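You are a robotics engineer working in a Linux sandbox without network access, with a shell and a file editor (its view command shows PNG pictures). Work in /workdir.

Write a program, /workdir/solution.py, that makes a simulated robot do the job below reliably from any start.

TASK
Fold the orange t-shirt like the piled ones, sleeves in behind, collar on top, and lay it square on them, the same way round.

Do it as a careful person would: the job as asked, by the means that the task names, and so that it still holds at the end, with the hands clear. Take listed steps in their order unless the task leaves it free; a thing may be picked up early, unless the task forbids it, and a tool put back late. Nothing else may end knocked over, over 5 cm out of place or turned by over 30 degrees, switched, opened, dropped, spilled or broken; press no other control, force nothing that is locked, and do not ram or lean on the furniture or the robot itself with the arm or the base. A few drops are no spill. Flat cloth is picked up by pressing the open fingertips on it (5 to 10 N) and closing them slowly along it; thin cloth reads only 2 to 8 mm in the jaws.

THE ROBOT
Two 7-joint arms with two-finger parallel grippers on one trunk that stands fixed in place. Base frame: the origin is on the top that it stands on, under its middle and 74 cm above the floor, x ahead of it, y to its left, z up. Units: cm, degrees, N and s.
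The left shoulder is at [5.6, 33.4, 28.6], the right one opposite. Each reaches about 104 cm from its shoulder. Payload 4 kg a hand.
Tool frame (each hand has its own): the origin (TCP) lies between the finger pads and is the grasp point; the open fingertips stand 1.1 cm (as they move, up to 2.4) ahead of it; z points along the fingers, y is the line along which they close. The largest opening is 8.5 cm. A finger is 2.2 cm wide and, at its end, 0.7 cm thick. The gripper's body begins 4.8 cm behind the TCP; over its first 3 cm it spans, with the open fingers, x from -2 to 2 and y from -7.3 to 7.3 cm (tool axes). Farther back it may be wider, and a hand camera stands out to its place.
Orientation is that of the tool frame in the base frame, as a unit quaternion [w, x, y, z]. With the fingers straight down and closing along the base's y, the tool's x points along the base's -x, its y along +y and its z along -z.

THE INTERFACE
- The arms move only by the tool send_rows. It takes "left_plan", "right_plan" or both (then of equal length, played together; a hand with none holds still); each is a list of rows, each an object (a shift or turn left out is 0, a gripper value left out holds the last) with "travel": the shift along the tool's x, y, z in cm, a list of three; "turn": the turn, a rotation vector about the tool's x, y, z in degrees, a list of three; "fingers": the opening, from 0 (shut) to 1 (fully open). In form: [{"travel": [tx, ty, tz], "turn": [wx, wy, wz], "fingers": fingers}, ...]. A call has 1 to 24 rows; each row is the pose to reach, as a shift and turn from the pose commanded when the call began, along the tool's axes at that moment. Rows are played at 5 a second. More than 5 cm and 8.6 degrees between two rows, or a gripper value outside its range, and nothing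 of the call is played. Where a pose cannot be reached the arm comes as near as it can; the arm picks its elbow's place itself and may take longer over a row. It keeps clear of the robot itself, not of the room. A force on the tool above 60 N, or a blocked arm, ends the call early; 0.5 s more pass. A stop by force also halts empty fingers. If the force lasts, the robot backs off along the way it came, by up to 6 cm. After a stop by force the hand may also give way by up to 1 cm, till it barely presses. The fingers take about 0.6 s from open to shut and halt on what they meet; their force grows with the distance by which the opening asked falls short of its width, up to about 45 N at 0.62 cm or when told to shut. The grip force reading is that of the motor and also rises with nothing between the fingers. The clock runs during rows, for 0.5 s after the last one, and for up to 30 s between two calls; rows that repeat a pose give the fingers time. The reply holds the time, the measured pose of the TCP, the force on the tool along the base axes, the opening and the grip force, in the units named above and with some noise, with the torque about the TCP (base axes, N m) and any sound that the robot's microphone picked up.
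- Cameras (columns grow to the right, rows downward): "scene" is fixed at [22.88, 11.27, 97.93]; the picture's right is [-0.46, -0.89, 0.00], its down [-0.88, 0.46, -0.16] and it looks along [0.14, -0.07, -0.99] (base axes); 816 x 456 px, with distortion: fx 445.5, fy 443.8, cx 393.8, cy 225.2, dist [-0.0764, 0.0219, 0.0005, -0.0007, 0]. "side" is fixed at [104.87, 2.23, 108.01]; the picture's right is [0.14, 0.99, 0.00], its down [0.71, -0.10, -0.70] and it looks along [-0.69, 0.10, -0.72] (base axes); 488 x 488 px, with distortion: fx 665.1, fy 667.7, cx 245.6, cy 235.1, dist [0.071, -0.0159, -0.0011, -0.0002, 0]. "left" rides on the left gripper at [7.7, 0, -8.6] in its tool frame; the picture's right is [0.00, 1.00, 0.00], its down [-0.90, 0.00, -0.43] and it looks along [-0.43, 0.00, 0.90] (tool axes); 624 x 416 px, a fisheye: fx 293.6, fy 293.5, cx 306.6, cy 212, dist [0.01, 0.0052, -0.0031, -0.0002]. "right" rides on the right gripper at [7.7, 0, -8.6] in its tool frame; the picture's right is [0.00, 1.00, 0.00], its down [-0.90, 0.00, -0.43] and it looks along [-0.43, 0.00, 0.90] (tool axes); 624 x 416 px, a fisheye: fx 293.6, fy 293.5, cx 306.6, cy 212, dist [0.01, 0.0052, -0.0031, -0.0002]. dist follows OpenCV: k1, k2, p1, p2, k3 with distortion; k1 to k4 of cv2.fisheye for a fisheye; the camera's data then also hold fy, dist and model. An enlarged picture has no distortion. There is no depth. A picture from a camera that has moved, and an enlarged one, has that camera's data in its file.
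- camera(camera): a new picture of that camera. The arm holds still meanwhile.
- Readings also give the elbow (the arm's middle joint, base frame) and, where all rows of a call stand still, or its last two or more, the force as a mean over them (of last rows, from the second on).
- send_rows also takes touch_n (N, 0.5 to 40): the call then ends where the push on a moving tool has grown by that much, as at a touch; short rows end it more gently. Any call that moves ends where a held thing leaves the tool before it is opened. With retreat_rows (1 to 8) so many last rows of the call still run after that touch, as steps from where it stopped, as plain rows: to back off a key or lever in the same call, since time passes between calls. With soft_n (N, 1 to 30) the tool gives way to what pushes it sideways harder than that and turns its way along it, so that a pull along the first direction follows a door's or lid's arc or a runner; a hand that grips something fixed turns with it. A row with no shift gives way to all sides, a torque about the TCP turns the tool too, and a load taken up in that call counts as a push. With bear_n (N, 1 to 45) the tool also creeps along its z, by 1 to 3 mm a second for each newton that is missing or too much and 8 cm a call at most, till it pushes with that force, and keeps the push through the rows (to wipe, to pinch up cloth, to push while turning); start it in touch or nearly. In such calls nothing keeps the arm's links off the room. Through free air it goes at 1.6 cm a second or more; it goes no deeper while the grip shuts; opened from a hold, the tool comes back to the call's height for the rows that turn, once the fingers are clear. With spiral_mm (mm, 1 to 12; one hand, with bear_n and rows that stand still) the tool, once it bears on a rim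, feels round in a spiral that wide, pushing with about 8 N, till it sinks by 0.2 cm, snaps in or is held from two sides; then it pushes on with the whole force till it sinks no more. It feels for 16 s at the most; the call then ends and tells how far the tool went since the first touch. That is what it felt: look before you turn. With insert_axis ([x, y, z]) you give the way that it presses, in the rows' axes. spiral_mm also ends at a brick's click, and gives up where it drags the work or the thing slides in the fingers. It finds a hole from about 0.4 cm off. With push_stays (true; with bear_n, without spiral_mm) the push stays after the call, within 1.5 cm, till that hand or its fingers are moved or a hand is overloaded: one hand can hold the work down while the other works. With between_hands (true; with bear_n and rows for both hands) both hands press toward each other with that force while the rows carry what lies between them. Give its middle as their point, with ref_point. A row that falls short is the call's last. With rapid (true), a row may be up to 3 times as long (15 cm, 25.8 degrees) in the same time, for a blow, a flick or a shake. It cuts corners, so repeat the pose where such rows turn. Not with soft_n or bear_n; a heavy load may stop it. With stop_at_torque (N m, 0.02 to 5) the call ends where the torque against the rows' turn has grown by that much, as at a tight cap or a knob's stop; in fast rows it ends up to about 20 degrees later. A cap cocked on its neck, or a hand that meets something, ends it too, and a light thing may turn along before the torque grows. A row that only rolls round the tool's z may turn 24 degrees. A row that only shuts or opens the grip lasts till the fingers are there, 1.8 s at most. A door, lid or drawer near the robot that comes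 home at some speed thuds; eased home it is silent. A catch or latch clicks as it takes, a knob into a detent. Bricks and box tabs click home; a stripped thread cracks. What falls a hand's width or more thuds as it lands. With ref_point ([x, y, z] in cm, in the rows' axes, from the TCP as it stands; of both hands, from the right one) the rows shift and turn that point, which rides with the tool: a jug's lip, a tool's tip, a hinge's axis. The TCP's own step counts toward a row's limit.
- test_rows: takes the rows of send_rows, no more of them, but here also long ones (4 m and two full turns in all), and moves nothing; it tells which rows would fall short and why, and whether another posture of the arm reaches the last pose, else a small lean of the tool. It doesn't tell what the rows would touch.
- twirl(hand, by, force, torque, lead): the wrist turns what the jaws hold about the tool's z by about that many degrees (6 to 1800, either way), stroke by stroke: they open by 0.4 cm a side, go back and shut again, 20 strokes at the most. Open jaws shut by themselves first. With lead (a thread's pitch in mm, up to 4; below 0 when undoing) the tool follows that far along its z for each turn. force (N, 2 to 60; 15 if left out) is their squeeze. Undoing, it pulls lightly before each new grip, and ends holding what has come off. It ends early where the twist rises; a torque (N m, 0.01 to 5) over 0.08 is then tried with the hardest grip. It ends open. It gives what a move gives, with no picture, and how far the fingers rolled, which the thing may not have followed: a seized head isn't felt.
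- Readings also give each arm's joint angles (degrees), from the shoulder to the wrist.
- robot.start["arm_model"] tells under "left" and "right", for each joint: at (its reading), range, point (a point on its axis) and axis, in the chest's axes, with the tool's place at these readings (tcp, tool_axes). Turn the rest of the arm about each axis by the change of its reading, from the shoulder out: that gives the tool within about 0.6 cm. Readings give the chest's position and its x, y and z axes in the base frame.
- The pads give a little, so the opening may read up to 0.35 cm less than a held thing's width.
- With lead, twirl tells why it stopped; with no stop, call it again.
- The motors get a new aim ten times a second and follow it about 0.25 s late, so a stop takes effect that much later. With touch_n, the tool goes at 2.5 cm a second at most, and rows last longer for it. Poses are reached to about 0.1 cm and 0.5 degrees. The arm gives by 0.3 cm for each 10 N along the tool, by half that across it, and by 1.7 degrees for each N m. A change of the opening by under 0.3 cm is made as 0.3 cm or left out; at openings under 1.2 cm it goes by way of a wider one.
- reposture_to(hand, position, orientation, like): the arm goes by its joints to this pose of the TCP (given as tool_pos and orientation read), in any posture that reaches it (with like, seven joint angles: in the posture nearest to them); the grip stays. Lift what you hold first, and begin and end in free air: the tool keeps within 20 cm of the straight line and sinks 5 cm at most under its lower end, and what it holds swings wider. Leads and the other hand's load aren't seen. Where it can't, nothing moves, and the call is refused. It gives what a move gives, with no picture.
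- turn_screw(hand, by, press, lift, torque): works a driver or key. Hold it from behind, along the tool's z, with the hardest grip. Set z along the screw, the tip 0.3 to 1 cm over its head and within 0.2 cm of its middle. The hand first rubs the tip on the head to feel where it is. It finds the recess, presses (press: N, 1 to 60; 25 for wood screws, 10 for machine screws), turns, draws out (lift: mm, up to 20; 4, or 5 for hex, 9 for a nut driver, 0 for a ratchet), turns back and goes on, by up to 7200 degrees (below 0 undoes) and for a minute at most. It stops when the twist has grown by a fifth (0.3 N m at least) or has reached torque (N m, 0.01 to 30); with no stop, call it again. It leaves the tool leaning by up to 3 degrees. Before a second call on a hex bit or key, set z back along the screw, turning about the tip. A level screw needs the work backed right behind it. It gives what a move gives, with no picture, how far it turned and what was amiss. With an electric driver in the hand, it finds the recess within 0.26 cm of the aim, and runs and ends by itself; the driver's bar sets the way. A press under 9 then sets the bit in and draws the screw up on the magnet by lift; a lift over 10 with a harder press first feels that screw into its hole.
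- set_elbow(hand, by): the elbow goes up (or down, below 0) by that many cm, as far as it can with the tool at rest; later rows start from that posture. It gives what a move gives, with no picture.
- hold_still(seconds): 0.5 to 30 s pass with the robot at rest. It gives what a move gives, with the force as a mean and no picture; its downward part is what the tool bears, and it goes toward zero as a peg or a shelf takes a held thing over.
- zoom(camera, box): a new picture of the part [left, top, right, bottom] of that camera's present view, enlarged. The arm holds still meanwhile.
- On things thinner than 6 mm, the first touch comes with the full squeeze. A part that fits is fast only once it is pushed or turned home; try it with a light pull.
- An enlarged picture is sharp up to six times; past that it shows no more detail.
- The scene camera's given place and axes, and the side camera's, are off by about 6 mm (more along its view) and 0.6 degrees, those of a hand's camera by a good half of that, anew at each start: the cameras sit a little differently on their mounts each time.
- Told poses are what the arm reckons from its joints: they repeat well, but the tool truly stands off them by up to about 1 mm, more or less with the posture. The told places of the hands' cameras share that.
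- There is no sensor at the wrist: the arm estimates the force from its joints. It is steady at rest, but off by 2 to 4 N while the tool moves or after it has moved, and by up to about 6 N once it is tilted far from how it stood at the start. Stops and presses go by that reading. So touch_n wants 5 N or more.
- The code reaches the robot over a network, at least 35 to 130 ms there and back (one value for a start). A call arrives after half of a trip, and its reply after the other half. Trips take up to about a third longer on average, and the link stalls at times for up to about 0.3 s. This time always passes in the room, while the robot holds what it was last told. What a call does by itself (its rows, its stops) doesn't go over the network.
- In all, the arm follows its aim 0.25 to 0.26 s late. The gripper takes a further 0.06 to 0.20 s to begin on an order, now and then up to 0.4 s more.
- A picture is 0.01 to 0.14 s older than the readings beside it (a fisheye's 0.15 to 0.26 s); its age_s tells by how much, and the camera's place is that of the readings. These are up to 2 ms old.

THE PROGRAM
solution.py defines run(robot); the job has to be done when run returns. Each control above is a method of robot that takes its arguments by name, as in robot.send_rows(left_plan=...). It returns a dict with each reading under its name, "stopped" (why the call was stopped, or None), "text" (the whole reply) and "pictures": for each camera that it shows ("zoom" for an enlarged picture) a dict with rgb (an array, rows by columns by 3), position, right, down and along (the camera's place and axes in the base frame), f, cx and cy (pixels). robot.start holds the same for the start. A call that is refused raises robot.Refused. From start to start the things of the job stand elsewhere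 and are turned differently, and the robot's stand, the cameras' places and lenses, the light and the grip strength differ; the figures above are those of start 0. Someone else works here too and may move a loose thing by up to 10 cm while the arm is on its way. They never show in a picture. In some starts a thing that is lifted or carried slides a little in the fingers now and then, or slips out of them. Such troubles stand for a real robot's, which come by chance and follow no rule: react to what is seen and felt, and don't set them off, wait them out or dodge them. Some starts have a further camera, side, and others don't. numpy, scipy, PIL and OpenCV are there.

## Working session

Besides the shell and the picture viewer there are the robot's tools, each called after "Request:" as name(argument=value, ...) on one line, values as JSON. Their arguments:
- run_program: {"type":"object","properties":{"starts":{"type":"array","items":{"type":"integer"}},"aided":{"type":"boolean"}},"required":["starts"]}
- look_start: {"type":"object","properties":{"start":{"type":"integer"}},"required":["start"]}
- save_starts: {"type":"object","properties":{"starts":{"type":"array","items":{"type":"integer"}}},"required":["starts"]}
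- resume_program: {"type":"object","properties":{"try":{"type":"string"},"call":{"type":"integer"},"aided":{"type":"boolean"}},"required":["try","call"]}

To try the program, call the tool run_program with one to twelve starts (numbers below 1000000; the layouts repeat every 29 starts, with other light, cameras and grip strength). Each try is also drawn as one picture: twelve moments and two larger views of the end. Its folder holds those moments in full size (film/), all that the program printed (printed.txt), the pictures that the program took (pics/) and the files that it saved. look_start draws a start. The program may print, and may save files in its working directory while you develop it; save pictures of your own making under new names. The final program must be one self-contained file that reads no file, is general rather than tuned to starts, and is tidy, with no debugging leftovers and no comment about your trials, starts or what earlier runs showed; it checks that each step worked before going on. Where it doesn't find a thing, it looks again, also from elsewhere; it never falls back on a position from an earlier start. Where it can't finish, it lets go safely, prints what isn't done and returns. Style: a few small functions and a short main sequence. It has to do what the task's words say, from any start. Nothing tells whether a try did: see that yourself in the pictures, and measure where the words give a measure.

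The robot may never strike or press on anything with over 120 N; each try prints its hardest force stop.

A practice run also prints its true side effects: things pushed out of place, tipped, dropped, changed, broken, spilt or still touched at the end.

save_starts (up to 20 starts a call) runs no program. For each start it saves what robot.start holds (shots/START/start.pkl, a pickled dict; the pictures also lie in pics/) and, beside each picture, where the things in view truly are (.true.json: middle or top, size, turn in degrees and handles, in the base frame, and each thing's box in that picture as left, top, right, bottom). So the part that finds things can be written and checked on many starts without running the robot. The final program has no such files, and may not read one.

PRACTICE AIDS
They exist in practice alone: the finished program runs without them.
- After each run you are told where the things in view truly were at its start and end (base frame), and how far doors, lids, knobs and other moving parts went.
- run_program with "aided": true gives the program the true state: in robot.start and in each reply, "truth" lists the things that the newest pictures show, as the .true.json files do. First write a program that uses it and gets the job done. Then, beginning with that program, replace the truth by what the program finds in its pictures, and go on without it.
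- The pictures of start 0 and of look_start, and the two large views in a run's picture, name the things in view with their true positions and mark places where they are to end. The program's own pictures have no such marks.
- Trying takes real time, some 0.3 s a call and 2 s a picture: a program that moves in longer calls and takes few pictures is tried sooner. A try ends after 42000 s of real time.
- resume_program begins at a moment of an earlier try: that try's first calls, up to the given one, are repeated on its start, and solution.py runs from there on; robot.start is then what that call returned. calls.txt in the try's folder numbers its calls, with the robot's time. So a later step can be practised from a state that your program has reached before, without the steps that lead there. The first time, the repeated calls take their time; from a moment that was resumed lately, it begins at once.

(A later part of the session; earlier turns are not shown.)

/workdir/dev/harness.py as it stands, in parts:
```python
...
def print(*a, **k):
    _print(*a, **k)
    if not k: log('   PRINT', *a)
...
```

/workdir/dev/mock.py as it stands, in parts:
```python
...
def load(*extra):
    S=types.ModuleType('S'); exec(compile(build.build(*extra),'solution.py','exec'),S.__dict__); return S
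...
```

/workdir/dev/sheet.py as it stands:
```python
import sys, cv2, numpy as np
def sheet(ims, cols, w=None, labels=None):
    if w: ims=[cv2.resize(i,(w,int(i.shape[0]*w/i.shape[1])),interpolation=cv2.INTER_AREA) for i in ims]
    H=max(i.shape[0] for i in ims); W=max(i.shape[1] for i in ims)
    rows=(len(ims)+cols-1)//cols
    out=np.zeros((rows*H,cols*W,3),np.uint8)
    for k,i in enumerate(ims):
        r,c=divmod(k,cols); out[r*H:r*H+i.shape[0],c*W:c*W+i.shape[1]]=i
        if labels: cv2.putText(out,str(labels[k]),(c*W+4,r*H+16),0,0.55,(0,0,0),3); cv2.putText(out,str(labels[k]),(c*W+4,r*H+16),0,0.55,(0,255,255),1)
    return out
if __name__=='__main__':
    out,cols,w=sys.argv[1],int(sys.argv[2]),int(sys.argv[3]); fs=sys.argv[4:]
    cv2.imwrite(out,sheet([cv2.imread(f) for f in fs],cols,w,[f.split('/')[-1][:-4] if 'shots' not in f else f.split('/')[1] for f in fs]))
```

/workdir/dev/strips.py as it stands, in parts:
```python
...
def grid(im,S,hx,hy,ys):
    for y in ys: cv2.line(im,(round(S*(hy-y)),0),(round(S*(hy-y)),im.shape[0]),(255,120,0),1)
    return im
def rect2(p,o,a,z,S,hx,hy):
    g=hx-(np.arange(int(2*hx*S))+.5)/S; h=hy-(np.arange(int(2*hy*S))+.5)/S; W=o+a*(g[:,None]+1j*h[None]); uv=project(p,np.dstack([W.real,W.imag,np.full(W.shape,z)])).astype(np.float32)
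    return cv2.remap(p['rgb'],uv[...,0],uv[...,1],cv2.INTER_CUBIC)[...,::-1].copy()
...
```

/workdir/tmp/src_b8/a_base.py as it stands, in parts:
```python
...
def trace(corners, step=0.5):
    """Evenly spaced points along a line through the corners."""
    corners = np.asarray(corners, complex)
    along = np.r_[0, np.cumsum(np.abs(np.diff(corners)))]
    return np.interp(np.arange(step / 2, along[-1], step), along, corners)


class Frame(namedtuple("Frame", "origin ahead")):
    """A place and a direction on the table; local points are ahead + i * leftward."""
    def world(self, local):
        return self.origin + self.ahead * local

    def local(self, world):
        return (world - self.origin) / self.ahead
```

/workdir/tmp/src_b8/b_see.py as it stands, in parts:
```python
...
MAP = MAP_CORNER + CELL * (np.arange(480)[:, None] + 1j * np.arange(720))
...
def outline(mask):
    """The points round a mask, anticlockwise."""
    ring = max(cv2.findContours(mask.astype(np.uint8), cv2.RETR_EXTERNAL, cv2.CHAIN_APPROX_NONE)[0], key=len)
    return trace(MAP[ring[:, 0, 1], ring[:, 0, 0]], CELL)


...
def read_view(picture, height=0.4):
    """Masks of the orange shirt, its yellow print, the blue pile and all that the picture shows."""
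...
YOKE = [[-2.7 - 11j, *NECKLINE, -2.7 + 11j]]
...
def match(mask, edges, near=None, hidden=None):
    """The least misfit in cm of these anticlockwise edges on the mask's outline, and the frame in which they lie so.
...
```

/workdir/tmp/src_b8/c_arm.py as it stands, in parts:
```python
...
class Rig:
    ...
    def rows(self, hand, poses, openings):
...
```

View /workdir/tmp/a.png

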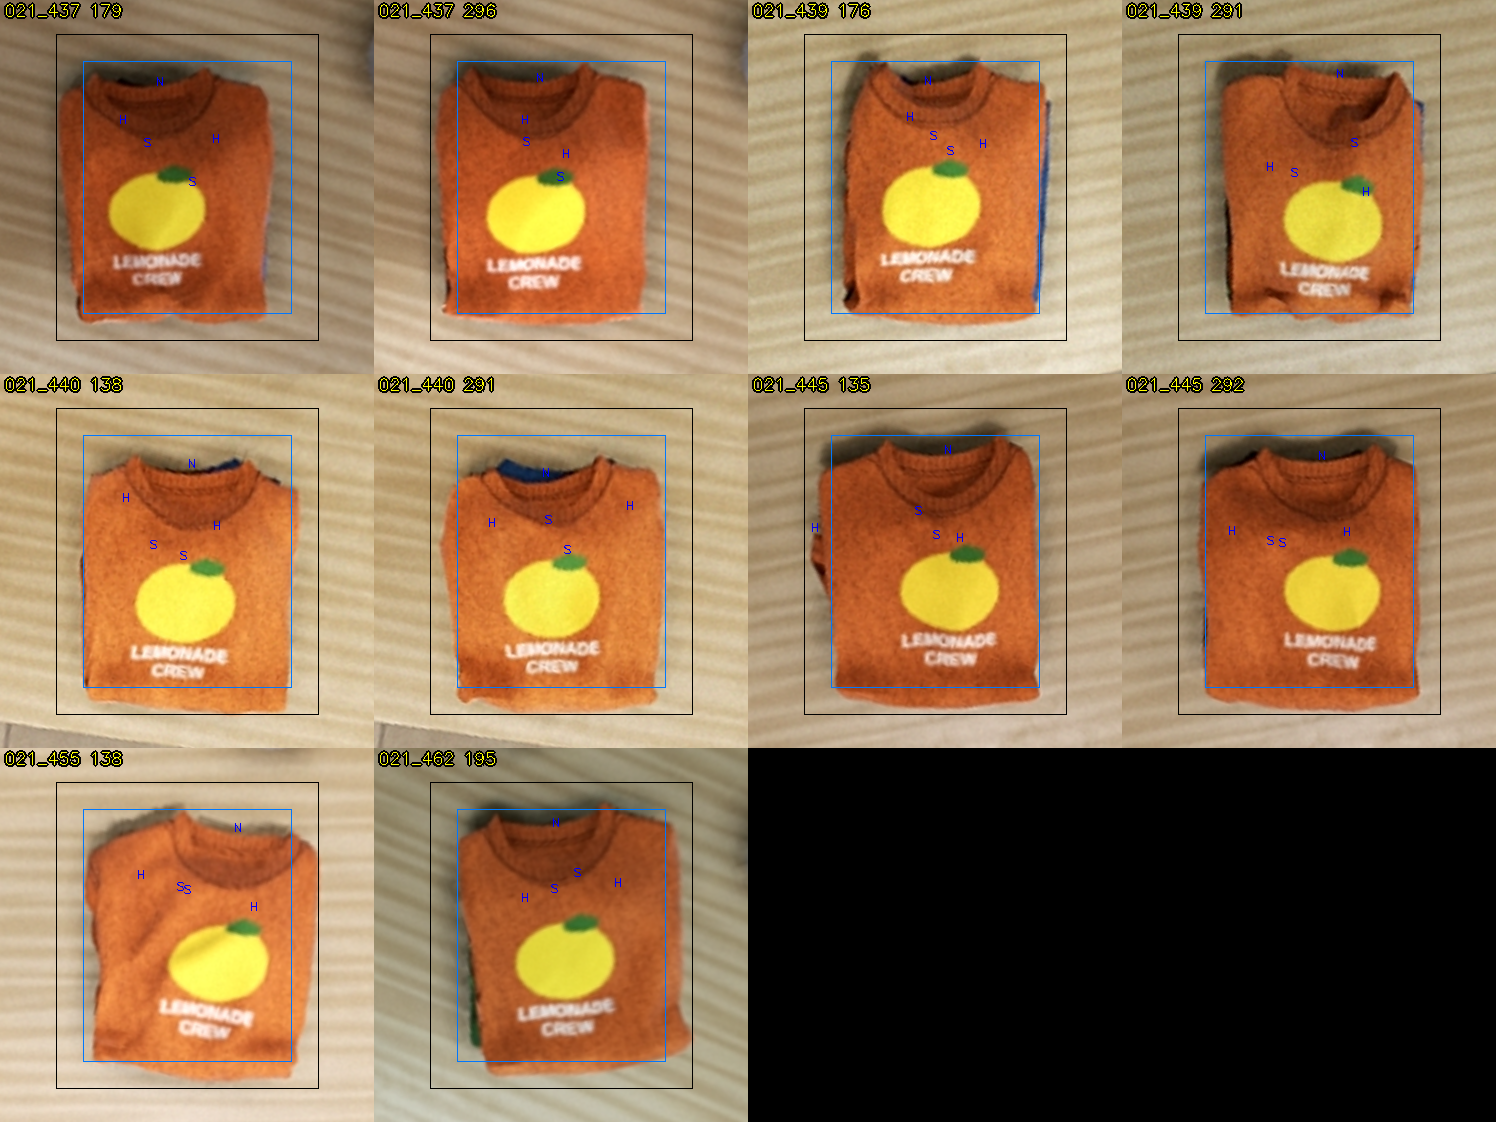

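```bash
cd /workdir; cat > tmp/f4.py <<'E'
import pickle,sys,os,numpy as np
R=pickle.load(open('/workdir/tmp/tucks.pkl','rb'))
for run,r in R.items():
    if run<sys.argv[1]: continue
    print(run)
    for o in r:
        if o['kind']=='look': print('  ',os.path.basename(o['f'])[:3],'%.2f neck %4.1f %4.1f print %4.1f  L'%(o['misfit'],o['neck'].real,o['neck'].imag,o['printed'].imag),*['%4.1f'%a for a in o['edges'][:,0]],' R',*['%4.1f'%-a for a in o['edges'][:,1]])
        elif o['kind']=='pinch': print('      pinch',*['%s %.1f %.1f'%(h,z.real,z.imag) for h,z,_ in o['at']])
        else: print('      PILED neck %.1f rel %.1f'%(o['neck'].imag,o['rel']))
E
python3 tmp/f4.py 021; cat dev/fin.py; cat dev/strips.py
```

```text
021_start437
   011 1.97 neck -37.4  4.3 print  0.0  L  0.0  0.0 -5.5  4.5  4.9  R -0.0 -0.0 12.8 15.0 15.1
   058 1.49 neck -15.8 13.8 print  0.0  L  2.7 11.5 16.3 15.5 14.7  R  7.8  8.0 10.8 13.4 16.4
   078 0.76 neck -0.5 -0.1 print  1.3  L 17.3 23.3 15.2 14.6 14.0  R 12.0 21.5 14.9 14.7 14.0
   098 0.71 neck -0.5 -0.4 print  0.5  L 18.2 20.1 15.3 14.6 14.3  R 17.8 19.2 15.4 15.1 14.4
   118 0.67 neck -0.4  0.1 print  0.5  L 18.3 18.9 15.7 15.2 14.8  R 19.0 20.0 15.5 15.3 15.4
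   120 0.60 neck -0.3  0.7 print  1.0  L 18.8 19.3 16.0 15.3 14.8  R 18.8 19.7 15.3 15.1 15.4
      pinch l -39.6 9.1 r -3.0 8.2
   137 0.73 neck -0.4  1.7 print  0.9  L  9.2  8.6  8.2  8.4  9.4  R 18.1 19.6 14.7 14.9 15.2
      pinch l -39.9 -9.0 r -3.2 -8.2
   155 0.77 neck -0.2  0.6 print  0.9  L  8.7  9.2  9.1  9.5 10.2  R  9.7  8.7  8.6  9.2  9.5
      PILED neck 2.6 rel 1.4
   200 1.37 neck -40.1  3.0 print  3.3  L  8.6 10.8 12.7 16.7 13.3  R 10.2 10.6 12.5 15.6  9.7
   217 1.11 neck -6.0 -2.0 print -1.8  L 14.3 16.2 14.0 15.1 15.2  R 19.4 20.1 15.5 15.1 14.8
   234 0.79 neck -0.5  0.7 print  0.4  L 18.3 19.8 16.0 15.9 15.1  R 20.1 20.0 16.0 16.1 16.1
   236 0.71 neck -0.4  0.3 print  0.2  L 18.5 19.5 16.0 16.1 15.3  R 20.3 20.1 16.0 16.0 15.9
      pinch l -39.9 9.1 r -3.5 8.2
   253 0.72 neck  0.1  2.1 print  0.9  L  9.2  9.0  8.9  9.0  9.0  R 19.1 19.6 15.0 15.2 15.3
      pinch l -40.0 -9.0 r -3.1 -8.1
   271 0.78 neck  0.1  0.9 print  1.0  L  8.9  9.2  9.6  9.9 10.1  R  9.6  9.3  9.3  9.4  9.5
      PILED neck 2.0 rel 1.2
021_start439
   011 1.97 neck -37.4  4.0 print  0.0  L  0.0  0.0 -6.1  4.2  4.4  R -0.0 -0.0 12.9 15.2 15.4
   054 1.34 neck -16.6 -4.4 print  0.0  L  0.0 22.1 15.8 15.9 15.6  R -0.0 24.4 15.4 15.6 15.6
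   075 0.62 neck -1.3  0.7 print  0.0  L 14.8 17.7 15.7 16.1 16.3  R 13.3 18.3 15.9 15.6 15.2
   097 0.84 neck -2.4  3.8 print  2.1  L 13.0 22.3 17.5 14.8 15.0  R 15.8 16.9 14.2 14.5 15.2
   115 0.56 neck -1.6  3.5 print  1.9  L 13.5 17.4 16.1 14.6 15.2  R 17.1 19.2 14.8 15.1 15.5
   118 0.60 neck -1.6  3.5 print  1.9  L 13.5 17.4 16.1 14.6 15.2  R 17.1 19.2 14.8 15.1 15.5
      pinch l -38.6 8.8 r -4.7 8.2
   135 0.72 neck -0.7  1.3 print -0.2  L  6.0  5.8  6.0  8.5  9.5  R 18.2 20.5 14.5 14.2 14.5
      pinch l -39.3 -8.8 r -3.1 -8.2
   152 0.53 neck -0.4  1.3 print  0.5  L  6.5  6.7  7.8  9.0  9.9  R  9.0  8.6  8.9  9.0  9.1
      PILED neck 2.7 rel 2.9
   194 1.40 neck -1.5  1.6 print  1.6  L 11.9 18.1 16.4 15.1 15.9  R  9.4  8.6  7.6  7.6  7.6
   212 1.14 neck -3.1 -2.8 print -0.4  L 13.0 19.7 15.6 15.5 13.3  R 13.1 16.7 15.5 14.6 14.4
   229 0.55 neck -1.4 -2.1 print -0.2  L 15.3 19.6 14.9 15.7 14.9  R 16.1 19.7 16.4 15.4 14.9
   231 0.59 neck -1.2 -1.8 print  0.1  L 15.3 19.8 14.9 15.6 14.6  R 15.9 19.5 16.2 15.5 15.1
      pinch l -40.0 8.8 r -4.7 8.2
   248 0.69 neck -0.8 -2.7 print -0.8  L  6.7  7.5  8.3  9.0  9.3  R 15.7 20.2 15.6 14.7 14.0
      pinch l -39.6 -8.6 r -3.4 -8.2
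   266 0.69 neck -0.5 -0.9 print -0.0  L  7.9  8.2  8.8  9.0  9.3  R  6.7  7.2  7.5  8.4  8.9
      PILED neck -0.7 rel -2.6
021_start440
   011 1.97 neck -37.9  4.0 print  0.0  L  0.0  0.0 -6.0  4.5  4.7  R -0.0 -0.0 12.5 14.5 15.1
   053 1.18 neck -8.2 -1.6 print  0.2  L -1.5 19.7 16.3 15.9 15.0  R 16.2 21.5 15.5 15.9 15.7
   075 0.45 neck -1.1  0.0 print -0.1  L 16.2 18.9 15.7 15.7 16.0  R 17.1 19.1 16.1 15.8 15.3
   077 0.44 neck -1.1  0.0 print -0.1  L 16.2 18.9 15.7 15.7 16.0  R 17.3 18.8 16.1 15.8 15.3
      pinch l -39.5 9.0 r -4.7 8.1
   095 0.54 neck -0.8  1.0 print  0.3  L  8.9  8.6  8.7  8.9  9.2  R 17.4 18.6 15.1 14.8 14.6
      pinch l -39.8 -9.0 r -3.7 -8.2
   113 0.61 neck -0.6  1.4 print  1.0  L  9.6  9.4  9.4  9.4  9.4  R  8.6  8.6  8.8  9.6  9.8
      PILED neck -0.3 rel 0.3
   161 1.41 neck -0.4 -0.1 print  0.0  L 11.9 15.1 15.0 15.1 15.2  R 10.3 12.9  9.0  8.9  8.5
   196 1.69 neck -36.2 -12.5 print -2.3  L  0.0  0.0 20.4 26.0 31.9  R -0.0 -0.0 12.8 15.2 15.7
   214 1.50 neck -3.5 -5.9 print -3.9  L  8.1 18.4 12.7 14.5 13.9  R 14.6 24.3 23.6 13.7 13.2
   231 0.40 neck -1.6 -0.8 print -0.5  L 14.4 18.3 14.7 15.2 15.6  R 19.4 22.8 15.7 15.4 14.8
   233 0.38 neck -1.6 -0.8 print -0.5  L 14.4 18.3 14.7 15.2 15.6  R 19.4 22.8 15.7 15.4 14.8
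      pinch l -39.4 9.0 r -5.0 8.2
   250 0.50 neck -0.8  0.4 print  0.2  L  9.1  8.9  8.8  9.0  9.2  R 18.8 22.3 15.3 14.6 14.2
      pinch l -39.5 -8.7 r -3.4 -8.1
   267 0.40 neck -1.2  0.5 print  0.0  L  9.0  9.1  9.1  9.2  9.4  R  9.1  9.3  9.6  9.6  9.7
      PILED neck 1.5 rel 0.7
021_start445
   011 1.97 neck -37.1  3.3 print  0.0  L  0.0  0.0 -5.4  4.3  4.2  R -0.0 -0.0 12.8 15.4 15.6
   052 1.34 neck -20.7  3.4 print  0.0  L 11.7 13.1 13.9 14.9 14.9  R -3.6 18.8 17.7 15.8 14.1
   072 0.76 neck -1.4 -0.5 print -0.0  L 13.1 19.9 15.9 15.5 15.5  R 18.1 22.1 16.1 16.3 14.4
   075 0.73 neck -1.5 -0.2 print  0.1  L 12.2 20.1 16.0 15.4 15.2  R 18.8 21.7 16.1 16.5 14.5
      pinch l -5.8 8.1 r -39.5 8.8
   093 0.86 neck -0.7 -0.1 print  0.0  L  9.7  9.4  9.6 10.2 11.7  R 19.7 21.8 15.9 16.4 14.8
      pinch l -3.6 -8.1 r -39.8 -8.6
   111 0.62 neck -0.3 -0.7 print -0.7  L  9.2  9.1  9.3  9.3 10.7  R  8.0  8.3  8.9  9.4 10.4
      PILED neck -1.1 rel -2.2
   158 1.42 neck -41.8 -0.9 print -0.8  L  9.6  9.7  9.8 13.9 10.0  R 11.4 11.8 11.7 15.6 12.8
   196 1.40 neck -1.9  0.6 print  0.0  L  9.3 10.6 12.6 14.3 15.7  R 17.6 16.5 11.8 11.3  9.7
   213 1.04 neck -6.1 -3.5 print -1.9  L -0.4 19.1 15.3 15.9 15.6  R 11.5 13.1 14.1 15.4 15.9
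   233 0.83 neck  0.2 -0.7 print -1.4  L 15.7 19.6 15.8 16.0 15.7  R 16.2 20.9 15.5 16.0 15.3
   235 0.81 neck  0.2 -0.7 print -1.4  L 15.9 19.6 15.8 16.0 15.7  R 16.2 20.9 15.5 16.0 15.3
      pinch l -4.0 8.3 r -40.0 9.2
   252 0.85 neck  0.5  0.6 print  0.0  L 11.3 11.0 10.7 10.4 10.2  R 17.0 20.8 15.1 15.6 15.9
      pinch l -3.4 -8.2 r -40.1 -8.7
   268 0.71 neck  0.1 -0.2 print -0.9  L 10.9 10.5 10.0  9.7  9.6  R  8.9  9.1  9.5 10.1 10.0
      PILED neck -1.0 rel -0.9
021_start455
   011 1.97 neck -36.7  4.6 print  0.0  L  0.0  0.0 -5.4  4.9  5.1  R -0.0 -0.0 12.9 14.9 15.2
   053 1.34 neck -21.7  5.6 print  0.0  L 14.3 15.4 15.4 15.2 14.6  R -6.8 16.9 16.9 16.1 15.2
   074 0.93 neck -0.3 -1.4 print  0.4  L 18.7 19.0 16.5 16.4 16.3  R 18.8 19.6 15.8 15.8 15.9
   076 0.90 neck -0.1 -1.4 print  0.3  L 18.8 18.9 16.5 16.4 16.2  R 18.9 19.7 16.0 15.9 16.0
      pinch l -40.0 9.4 r -3.6 8.2
   095 0.70 neck -0.1 -0.3 print  0.6  L 10.0  9.8  9.7  9.8  9.8  R 18.5 19.7 15.4 15.5 15.6
      pinch l -40.2 -8.8 r -3.0 -8.2
   112 0.70 neck -0.5 -1.3 print  0.4  L  9.9  9.8 10.0  9.9  9.7  R  8.9  8.4  8.7  9.5 10.2
      PILED neck -3.1 rel -3.3
   166 1.36 neck -40.5  7.7 print  6.9  L 10.0 12.0 14.1 15.0 14.6  R  7.3  7.9  8.4 14.3 11.8
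   200 1.72 neck -39.0 12.7 print  0.4  L  0.0  0.0 -3.2 15.3 16.3  R -0.0 -0.0 19.6 25.1 31.7
   219 1.24 neck -41.1 -2.0 print  0.0  L 10.8 11.6 12.2 15.3 13.0  R 15.4 13.1 13.0 14.3 14.8
   256 1.47 neck -14.3 -10.2 print  0.0  L  8.7 10.1 12.0 13.9 14.5  R  1.8  9.5 14.2 14.7 14.3
   274 0.69 neck -0.5 -1.0 print -1.9  L 15.6 18.6 14.6 14.6 15.6  R 18.1 20.1 15.1 14.9 14.4
   276 0.63 neck -0.5 -1.0 print -1.9  L 15.4 18.6 14.6 14.6 15.6  R 18.1 20.1 15.1 14.9 14.4
      pinch l -39.8 9.1 r -4.9 8.3
   293 0.72 neck -0.4 -0.4 print -1.5  L  8.6  8.1  7.7  8.7  9.2  R 18.6 21.6 15.3 14.8 14.6
      pinch l -39.6 -8.9 r -3.0 -8.2
   310 0.74 neck -0.7 -0.6 print -0.6  L  8.9  8.6  8.2  8.7  8.9  R  9.1  8.6  8.1  8.8  9.3
      PILED neck 2.0 rel 1.0
021_start462
   011 1.96 neck -37.6  4.1 print  0.0  L  0.0  0.0 -5.8  4.3  4.7  R -0.0 -0.0 13.1 14.9 15.5
   053 1.75 neck -33.1 -19.8 print  0.0  L  0.0  0.0  0.0 21.0 23.7  R -0.0 -0.0 -0.0 17.8 19.0
   073 1.47 neck -9.4  5.2 print  0.0  L  7.3 11.3 14.4 14.4 14.1  R -5.2 16.1 12.4 14.6 15.9
   111 1.52 neck -15.5 11.0 print  0.0  L  3.9 10.2 14.5 15.4 14.7  R  9.9  8.5 10.4 12.8 14.7
   134 0.72 neck  0.3  1.5 print  1.6  L 19.2 21.1 16.0 15.5 14.4  R 19.0 20.1 15.2 15.5 16.3
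   136 0.67 neck  0.4  1.2 print  1.4  L 19.3 20.8 15.9 15.7 14.7  R 19.1 20.4 15.2 15.4 16.0
      pinch l -39.5 9.1 r -2.8 8.2
   153 0.73 neck  0.4  1.9 print  1.9  L  9.5  9.4  9.1  9.0  9.4  R 17.9 20.1 14.5 14.9 15.5
      pinch l -40.1 -8.9 r -3.5 -8.2
   171 0.84 neck  0.5  3.1 print  2.8  L 10.7 10.4 10.1  9.4  9.8  R  8.3  8.2  8.5  9.1  9.3
      PILED neck 0.5 rel 1.2
   213 1.41 neck -41.6 -2.3 print -2.9  L  8.5  9.6  9.2 14.1 10.5  R  9.7 12.0 14.7 14.3 12.6
   230 1.42 neck -13.1  0.3 print  2.6  L -6.9 16.6 16.4 15.6 13.2  R 14.1 15.0 13.7 14.6 14.9
   247 1.54 neck -34.4 15.7 print  3.4  L  0.0 15.6 17.2 17.8 14.2  R -0.0 19.4 17.3 16.0 15.3
   265 1.63 neck -12.2  4.3 print 13.7  L 14.9 14.8 14.9 14.5 14.4  R -0.9 -1.1  8.3 15.5  9.1
   300 1.78 neck -30.1 -5.2 print  0.0  L  0.0  0.0  0.0 16.2 23.0  R -0.0 -0.0 -0.0 15.4 26.7
import sys,glob,os,re,json; sys.path.insert(0,'/workdir/dev')
from cam import *; from sheet import sheet
heading=lambda d:np.exp(1j*np.radians(d))
def pile_of(run):
    i=int(run.split('start')[1])%29; b=[t for t in json.load(open(f'/workdir/shots/{i}/pics/000_scene.true.json'))['things'] if 'blue' in t['name']][0]
    return complex(*b['centre'][:2]),heading(b['yaw']+90)
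def rect(p,o,a,z,S=11,half=17):
    g=(half-(np.arange(2*half*S)+.5)/S); W=o+a*(g[:,None]+1j*g[None]); uv=project(p,np.dstack([W.real,W.imag,np.full(W.shape,z)])).astype(np.float32)
    return cv2.remap(p['rgb'],uv[...,0],uv[...,1],cv2.INTER_CUBIC)[...,::-1].copy()
def boxes(im,S=11,half=17):
    for m,c in ((0,(255,120,0)),(2.5,(0,0,0))): cv2.rectangle(im,(round(S*(half-9.45-m)),round(S*(half-11.45-m))),(round(S*(half+9.45+m)),round(S*(half+11.45+m))),c,1)
    return im
def crop(p,c,r=20,N=374):
    u=project(p,np.array([c]))[0]; d=np.linalg.norm(np.array(c)-p['position']); k=r/d*p['f']; M=np.float32([[N/2/k,0,N/2-u[0]*N/2/k],[0,N/2/k,N/2-u[1]*N/2/k]]); return cv2.warpAffine(p['rgb'],M,(N,N),flags=cv2.INTER_CUBIC)[...,::-1].copy()
if __name__=='__main__':
    ims=[];labs=[]
    for run in sys.argv[1:]:
        o,a=pile_of(run); F=[f for f in sorted(glob.glob(f'/workdir/runs/{run}/pics/*.png'))]; last=lambda pat,k=1:load([f for f in F if re.search(pat,f)][-k])
        ims+=[boxes(rect(last('left|right'),o,a,5.5)),crop(last('side',3),[o.real+10*a.real,o.imag+10*a.imag,16],24),crop(last('side',2),[o.real,o.imag,6]),crop(last('side'),[o.real,o.imag,6])]; labs+=[run,'','','']
    cv2.imwrite('/workdir/tmp/a.png',sheet(ims,4,None,labs))
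"""flat, one side, strip, result, all in the frame of the strip / pile."""
import sys,glob,re,os; sys.path.insert(0,'/workdir/dev')
from fin import *
def looks(run):
    L=open(f'/workdir/runs/{run}/log.txt').read().split('\n'); F=sorted(glob.glob(f'/workdir/runs/{run}/pics/*.png')); F=[f for f in F if not os.path.basename(f).startswith('000') and re.search('left|right',f)]
    out=[];k=0
    for l in L:
        m=re.match(r'\d+ t\S+ w\d+ (\S+) (left|right)( TRUTH|$)',l)
        if m: out.append([m.group(1),F[k],None]); k+=1
        m=re.match(r'   match n\d+ \S+ at \((\S+),(\S+)\) (\S+)',l)
        if m and out: out[-1][2]=complex(float(m[1]),float(m[2])),heading(float(m[3]))
    return out
def grid(im,S,hx,hy,ys):
    for y in ys: cv2.line(im,(round(S*(hy-y)),0),(round(S*(hy-y)),im.shape[0]),(255,120,0),1)
    return im
def rect2(p,o,a,z,S,hx,hy):
    g=hx-(np.arange(int(2*hx*S))+.5)/S; h=hy-(np.arange(int(2*hy*S))+.5)/S; W=o+a*(g[:,None]+1j*h[None]); uv=project(p,np.dstack([W.real,W.imag,np.full(W.shape,z)])).astype(np.float32)
    return cv2.remap(p['rgb'],uv[...,0],uv[...,1],cv2.INTER_CUBIC)[...,::-1].copy()
if __name__=='__main__':
    rows=[]; S=6.5
    for run in sys.argv[1:]:
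        ims=[]; K=looks(run); T=[k for k in K if re.match('tuck_sides|fold_and_pile',k[0]) and k[2]][-3:]
        for (w,f,fr),hy in zip(T,(27,27,14)): ims.append(grid(rect2(load(f),fr[0]-20.5*fr[1],fr[1],.6,S,24,hy),S,24,hy,(9.45,-9.45)))
        M=[k for k in K if 'misplace' in k[0] or 'inspect' in k[0]]
        if M: o,a=pile_of(run); ims.append(cv2.resize(boxes(rect(load(M[-1][1]),o,a,5.5)),(int(48*S),)*2))
        if ims: im=np.hstack(ims); cv2.putText(im,run,(2,12),0,.45,(0,0,0),1); rows.append(im)
    W=max(i.shape[1] for i in rows); cv2.imwrite('/workdir/tmp/a.png',np.vstack([np.pad(i,((0,4),(0,W-i.shape[1]),(0,0))) for i in rows]))
```

```bash
cd /workdir; cat > tmp/f5.py <<'E'
"""flat / one side / strip in the frame used, with the true neck."""
import pickle,sys,os; sys.path.insert(0,'/workdir/dev')
from strips import *
R=pickle.load(open('/workdir/tmp/tucks.pkl','rb')); rows=[]; S=7
for arg in sys.argv[1:]:
    run,*ks=arg.split(':'); ims=[]
    for k,hy in zip(ks,(26,26,14,14)):
        o=[o for o in R[run] if o['kind']=='look' and os.path.basename(o['f'])[:3]==k][-1]; fo,fa=o['frame']
        im=grid(rect2(load(o['f']),fo-20*fa,fa,.6,S,24,hy),S,24,hy,(9.45,0,-9.45)); n=o['neck']+20; cv2.circle(im,(round(S*(hy-n.imag)),round(S*(24-n.real))),3,(0,255,0),-1); ims.append(im)
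    im=np.hstack(ims); cv2.putText(im,arg,(2,12),0,.45,(0,0,0),1); rows.append(im)
if len(rows)%2: rows.append(rows[-1]*0)
cv2.imwrite('/workdir/tmp/a.png',np.vstack([np.hstack(rows[i:i+2]) for i in range(0,len(rows),2)]))
E
python3 tmp/f5.py 021_start439:118:135:152 021_start439:231:248:266 021_start455:076:095:112 021_start455:276:293:310 021_start445:075:093:111 021_start462:136:153:171
```

```text
(no output)
```

View /workdir/tmp/a.png

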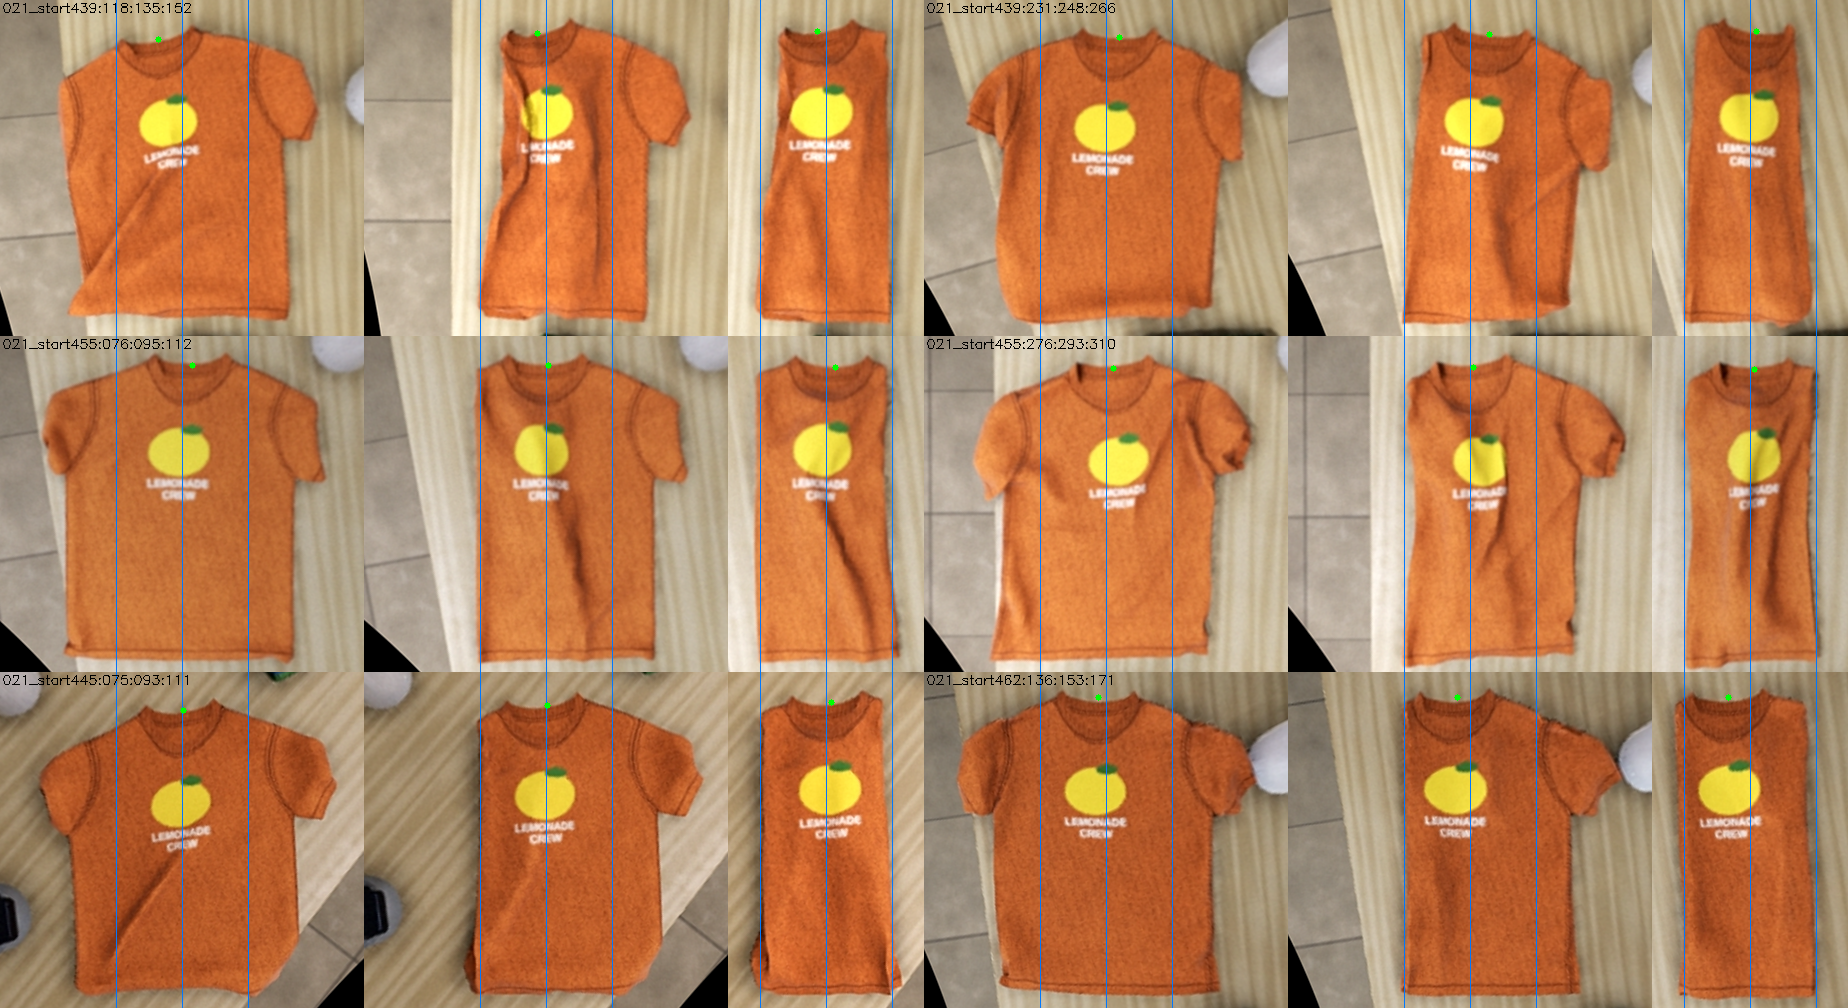

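```bash
cd /workdir; python3 tmp/f3.py 016 > /dev/null; cat > tmp/f6.py <<'E'
"""collect masks of near-flat looks with true necks"""
import pickle,sys,os; sys.path.insert(0,'/workdir/dev')
import mock,cam,numpy as np
S=mock.load(); R=pickle.load(open('/workdir/tmp/tucks.pkl','rb')); D=[]
for run,r in R.items():
    for k,o in enumerate(r):
        if o['kind']=='look' and o['misfit']<1.05 and abs(o['neck'])<5:
            f=S.Frame(*o['frame']); v=S.read_view(cam.load(o['f']),.6); e=o['edges']; L,Rr=e[2,0]>12.5,-e[2,1]>12.5
            D.append(dict(run=run,f=o['f'],frame=o['frame'],neck=f.world(o['neck']),shirt=np.packbits(v.shirt),printed=np.packbits(v.printed),wide=(bool(L),bool(Rr)),used=k+1<len(r) and r[k+1]['kind']!='look'))
pickle.dump(D,open('/workdir/tmp/necks.pkl','wb')); print(len(D),sum(d['used'] for d in D))
import matplotlib
E
python3 tmp/f6.py 2>&1 | tail -3
cat > tmp/f7.py <<'E'
import pickle,sys,os; sys.path.insert(0,'/workdir/dev')
import mock,cam,numpy as np,cv2
S=mock.load(); D=pickle.load(open('/workdir/tmp/necks.pkl','rb')); un=lambda b:np.unpackbits(b).reshape(S.MAP.shape)>0
ims=[]
for wide in ((True,True),(False,True),(False,False)):
    im=np.full((360,1280,3),255,np.uint8); P=[]
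    for d in D:
        if d['wide']!=wide or not d['used']: continue
        f=S.Frame(d['neck'],d['frame'][1]); q=f.local(S.outline(un(d['shirt']))); q=q[(q.real>-6)&(abs(q.imag)<15)]
        for z in q: cv2.circle(im,(int(640-40*z.imag),int(100-40*z.real)),1,(120,120,120),-1)
        P.append([q.real[abs(q.imag-y)<.2].max() if (abs(q.imag-y)<.2).any() else np.nan for y in np.arange(-12,12.1,.5)])
    P=np.nanmedian(P,0); print(wide,np.round((P+P[::-1])[24:]/2,2).tolist())
    t=S.trace(S.YOKE[0],.1)
    for z in t: cv2.circle(im,(int(640-40*z.imag),int(100-40*z.real)),2,(0,0,255),-1)
    ims.append(im)
cv2.imwrite('/workdir/tmp/a.png',np.vstack(ims))
E
python3 tmp/f7.py 2>&1 | grep -v Warn
```

```text
  File "/workdir/tmp/f6.py", line 11, in <module>
    import matplotlib
ModuleNotFoundError: No module named 'matplotlib'
  P=np.nanmedian(P,0); print(wide,np.round((P+P[::-1])[24:]/2,2).tolist())
(True, True) [-0.26, -0.25, -0.2, -0.16, -0.07, 0.01, 0.13, 0.26, 0.45, 0.74, 0.89, 0.79, 0.47, 0.16, -0.04, -0.32, -0.51, -0.68, -0.92, -1.08, -1.34, -1.55, -1.77, -2.01, -2.2]
(False, True) [-0.33, -0.32, -0.31, -0.27, -0.16, -0.01, 0.09, 0.23, 0.4, 0.66, 0.83, 0.8, 0.52, 0.17, -0.12, -0.22, -0.3, -0.57, -0.69, -0.81, -1.21, -1.81, -2.65, nan, nan]
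(False, False) [-0.43, -0.46, -0.43, -0.33, -0.2, -0.09, 0.03, 0.25, 0.4, 0.67, 0.83, 0.77, 0.47, 0.25, -0.02, -0.29, -0.48, -0.65, -0.5, -0.7, -0.83, -1.97, -2.51, -3.57, nan]
```

View /workdir/tmp/a.png

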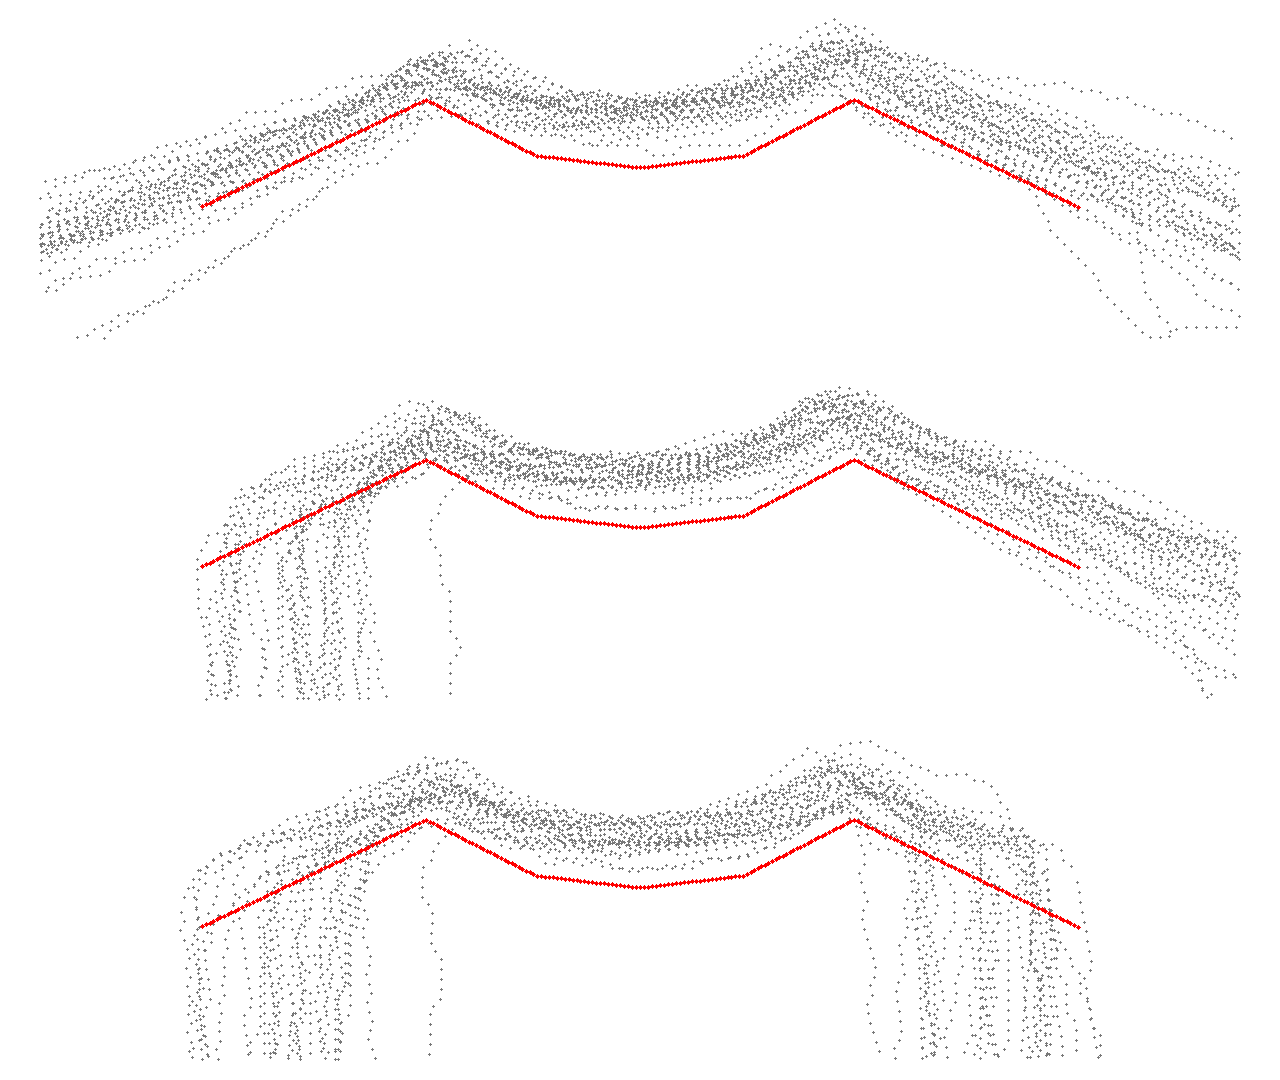

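```bash
cd /workdir; cat > tmp/f8.py <<'E'
import pickle,sys,os; sys.path.insert(0,'/workdir/dev')
import mock,cam,numpy as np,cv2
S=mock.load(); D=pickle.load(open('/workdir/tmp/necks.pkl','rb')); un=lambda b:np.unpackbits(b).reshape(S.MAP.shape)>0
def sym(h): return [[np.conj(z) for z in h[::-1]]+[z for z in h if np.imag(z)>0]]
T={'yoke':S.YOKE,'old8':[[-1.3-8j,*S.NECKLINE,-1.3+8j]],
 'new7':sym([-1.2,-.95+2.5j,-.45+4j,5.1j,-.9+7j]),'new6':sym([-1.2,-.95+2.5j,-.45+4j,5.1j,-.6+6.2j]),'new8':sym([-1.2,-.95+2.5j,-.45+4j,5.1j,-.9+7j,-1.3+8j]),'new7s':sym([-1.3,-.9+3j,5.1j,-1+7j])}
for name,t in T.items():
    E=[]
    for d in D:
        f=S.Frame(*d['frame']); e,g=S.match(un(d['shirt']),t,f); E.append([((g.origin-d['neck'])/f.ahead).imag,((g.origin-d['neck'])/f.ahead).real,e,((f.origin-d['neck'])/f.ahead).imag,d['used']])
    E=np.array(E); U=E[E[:,4]>0]
    print(name,'used: rms %.2f max %.1f | all rms %.2f  n>1: %d n>2: %d  along %.2f misfit %.2f max %.2f| frame rms %.2f'%(np.sqrt((U[:,0]**2).mean()),abs(U[:,0]).max(),np.sqrt((E[:,0]**2).mean()),(abs(E[:,0])>1).sum(),(abs(E[:,0])>2).sum(),np.median(E[:,1]),np.median(E[:,2]),E[:,2].max(),np.sqrt((U[:,3]**2).mean())),len(U),len(E))
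    print('   ',[(d['run'][-8:],os.path.basename(d['f'])[:3],round(e[0],1),round(e[2],2)) for d,e in zip(D,E.tolist()) if abs(e[0])>1])
E
python3 tmp/f8.py
```

```text
yoke used: rms 4.01 max 14.0 | all rms 4.77  n>1: 44 n>2: 22  along 1.02 misfit 0.36 max 1.15| frame rms 1.16 89 147
    [('_start13', '071', 12.4, 0.41), ('_start17', '071', 11.5, 0.47), ('_start17', '076', 10.7, 0.45), ('_start17', '097', -1.1, 0.66), ('_start17', '116', -1.4, 0.67), ('_start17', '134', -1.3, 0.73), ('_start17', '151', -1.1, 0.81), ('_start24', '091', -1.6, 0.51), ('_start25', '070', 11.1, 0.42), ('_start25', '092', -1.6, 0.56), ('6_start9', '145', -1.4, 0.48), ('7_start0', '070', 12.9, 0.39), ('7_start0', '096', 12.7, 0.37), ('7_start0', '107', 12.4, 0.38), ('7_start0', '130', 12.7, 0.39), ('7_start0', '142', 12.3, 0.38), ('7_start0', '164', 12.2, 0.39), ('_start13', '092', -13.1, 0.49), ('_start13', '150', 1.8, 0.59), ('_start19', '120', 1.2, 0.7), ('8_start1', '113', 1.8, 0.64), ('_start15', '132', 11.0, 0.38), ('_start15', '134', 10.9, 0.37), ('_start15', '151', -12.3, 0.44), ('_start16', '195', 1.5, 0.8), ('_start28', '094', -2.0, 0.6), ('start414', '169', -13.3, 0.48), ('start417', '094', -1.2, 0.36), ('start421', '112', 1.9, 0.57), ('start421', '291', 1.6, 0.74), ('start428', '214', -12.5, 0.43), ('start437', '137', -1.6, 0.56), ('start437', '155', -1.2, 0.56), ('start437', '253', -13.9, 0.53), ('start437', '271', -1.1, 0.57), ('start439', '075', -10.9, 0.41), ('start439', '135', -11.8, 0.67), ('start440', '095', -1.3, 0.54), ('start445', '072', 11.6, 0.38), ('start445', '075', 11.3, 0.38), ('start445', '111', 1.3, 0.64), ('start455', '112', 1.2, 0.53), ('start462', '153', -14.0, 0.4), ('start462', '171', -1.4, 0.55)]
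old8 used: rms 3.13 max 14.6 | all rms 3.83  n>1: 17 n>2: 16  along 1.16 misfit 0.25 max 0.62| frame rms 1.16 89 147
    [('7_start0', '107', 11.9, 0.4), ('7_start0', '119', 11.7, 0.39), ('7_start0', '130', 11.4, 0.37), ('7_start0', '142', 11.9, 0.38), ('7_start0', '164', 11.1, 0.38), ('_start13', '074', -10.8, 0.38), ('_start15', '109', 1.1, 0.29), ('_start15', '132', 10.1, 0.38), ('_start15', '134', 10.6, 0.36), ('start420', '074', 11.7, 0.42), ('start421', '073', 12.0, 0.39), ('start421', '076', 11.9, 0.38), ('start428', '214', -12.0, 0.4), ('start439', '075', -10.3, 0.41), ('start439', '135', -10.8, 0.62), ('start445', '075', 11.3, 0.38), ('start462', '153', -14.6, 0.4)]
new7 used: rms 4.65 max 14.5 | all rms 5.10  n>1: 31 n>2: 31  along 0.86 misfit 0.15 max 0.37| frame rms 1.16 89 147
    [('_start17', '071', 11.0, 0.29), ('_start17', '076', 10.2, 0.28), ('_start24', '074', 10.3, 0.25), ('_start25', '070', 11.5, 0.29), ('_start26', '079', 11.2, 0.3), ('_start26', '086', 11.4, 0.28), ('6_start9', '077', -11.1, 0.3), ('6_start9', '127', 10.3, 0.31), ('6_start9', '145', -11.1, 0.37), ('7_start0', '070', 13.6, 0.26), ('7_start0', '084', 12.1, 0.26), ('7_start0', '096', 13.1, 0.27), ('7_start0', '222', 10.7, 0.27), ('_start13', '116', 11.1, 0.3), ('_start13', '133', -10.3, 0.3), ('_start15', '109', 11.5, 0.22), ('_start15', '132', 10.2, 0.26), ('_start15', '134', -9.2, 0.21), ('_start15', '151', -11.9, 0.22), ('start420', '076', 10.4, 0.3), ('start421', '258', 10.8, 0.29), ('start428', '178', -10.7, 0.23), ('start439', '075', -10.2, 0.28), ('start440', '231', -10.9, 0.2), ('start440', '233', -11.3, 0.21), ('start445', '072', 10.6, 0.24), ('start445', '075', -10.0, 0.31), ('start455', '274', 9.6, 0.27), ('start455', '276', 10.1, 0.27), ('start455', '293', -10.9, 0.31), ('start462',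 '153', -14.5, 0.26)]
new6 used: rms 3.86 max 12.8 | all rms 4.37  n>1: 25 n>2: 24  along 0.93 misfit 0.15 max 0.31| frame rms 1.16 89 147
    [('_start17', '071', 10.7, 0.29), ('_start17', '076', 9.5, 0.25), ('_start25', '070', 11.3, 0.29), ('_start25', '073', 11.6, 0.3), ('_start26', '079', 10.6, 0.29), ('_start26', '086', 11.6, 0.31), ('6_start9', '077', -9.7, 0.24), ('6_start9', '127', 10.1, 0.3), ('7_start0', '084', 11.2, 0.23), ('7_start0', '096', 10.3, 0.24), ('7_start0', '130', 12.2, 0.26), ('_start15', '109', 10.5, 0.23), ('_start15', '132', 9.7, 0.22), ('_start15', '134', -8.5, 0.18), ('_start15', '151', -12.8, 0.21), ('start420', '076', 10.4, 0.29), ('start421', '258', 10.7, 0.27), ('start428', '178', -10.6, 0.24), ('start428', '214', -12.8, 0.27), ('start437', '098', 1.0, 0.18), ('start439', '075', -9.8, 0.25), ('start440', '231', -11.2, 0.2), ('start440', '233', -11.2, 0.19), ('start445', '072', 10.3, 0.22), ('start445', '075', -10.0, 0.29)]
new8 used: rms 4.21 max 14.5 | all rms 4.84  n>1: 29 n>2: 27  along 0.87 misfit 0.16 max 0.42| frame rms 1.16 89 147
    [('_start17', '071', 10.8, 0.29), ('_start17', '076', 10.2, 0.28), ('_start25', '070', 12.4, 0.3), ('_start26', '079', 11.5, 0.29), ('_start26', '086', 11.5, 0.3), ('6_start9', '077', -10.5, 0.24), ('6_start9', '127', 10.8, 0.31), ('6_start9', '145', -11.0, 0.39), ('7_start0', '084', 10.9, 0.3), ('7_start0', '197', 10.7, 0.28), ('_start23', '113', 10.8, 0.33), ('_start15', '109', 11.8, 0.27), ('_start15', '132', 9.9, 0.27), ('_start15', '134', -9.4, 0.25), ('_start16', '195', 1.0, 0.26), ('start420', '076', 12.1, 0.31), ('start421', '258', 11.5, 0.28), ('start428', '178', -11.1, 0.25), ('start428', '214', -12.8, 0.29), ('start437', '098', 13.3, 0.37), ('start439', '075', -9.8, 0.29), ('start439', '135',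 -1.0, 0.42), ('start440', '231', -11.2, 0.22), ('start440', '233', -11.2, 0.21), ('start445', '072', 10.9, 0.28), ('start445', '075', 10.8, 0.27), ('start455', '274', 10.5, 0.24), ('start455', '276', 10.1, 0.25), ('start462', '153', -14.5, 0.27)]
new7s used: rms 4.50 max 16.0 | all rms 4.93  n>1: 27 n>2: 27  along 0.91 misfit 0.14 max 0.34| frame rms 1.16 89 147
    [('_start17', '071', 11.1, 0.29), ('_start25', '070', 11.4, 0.28), ('_start26', '079', 11.5, 0.31), ('_start26', '086', 11.5, 0.31), ('6_start9', '077', -10.5, 0.27), ('6_start9', '127', 10.3, 0.34), ('7_start0', '070', 13.7, 0.27), ('7_start0', '096', 13.1, 0.28), ('7_start0', '222', 10.7, 0.29), ('_start13', '133', -9.9, 0.31), ('_start15', '109', 11.2, 0.24), ('_start15', '132', 10.6, 0.27), ('_start15', '134', -9.0, 0.22), ('_start15', '151', -12.1, 0.24), ('start420', '076', 10.4, 0.32), ('start421', '256', -10.0, 0.29), ('start421', '258', 11.0, 0.3), ('start428', '178', -10.7, 0.23), ('start428', '214', -12.8, 0.26), ('start437', '253', -16.0, 0.34), ('start439', '075', -9.8, 0.29), ('start440', '231', -11.2, 0.22), ('start440', '233', -11.2, 0.2), ('start440', '250', -11.1, 0.29), ('start445', '072', 10.8, 0.26), ('start445', '075', 10.8, 0.24), ('start462', '153', -14.7, 0.28)]
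```

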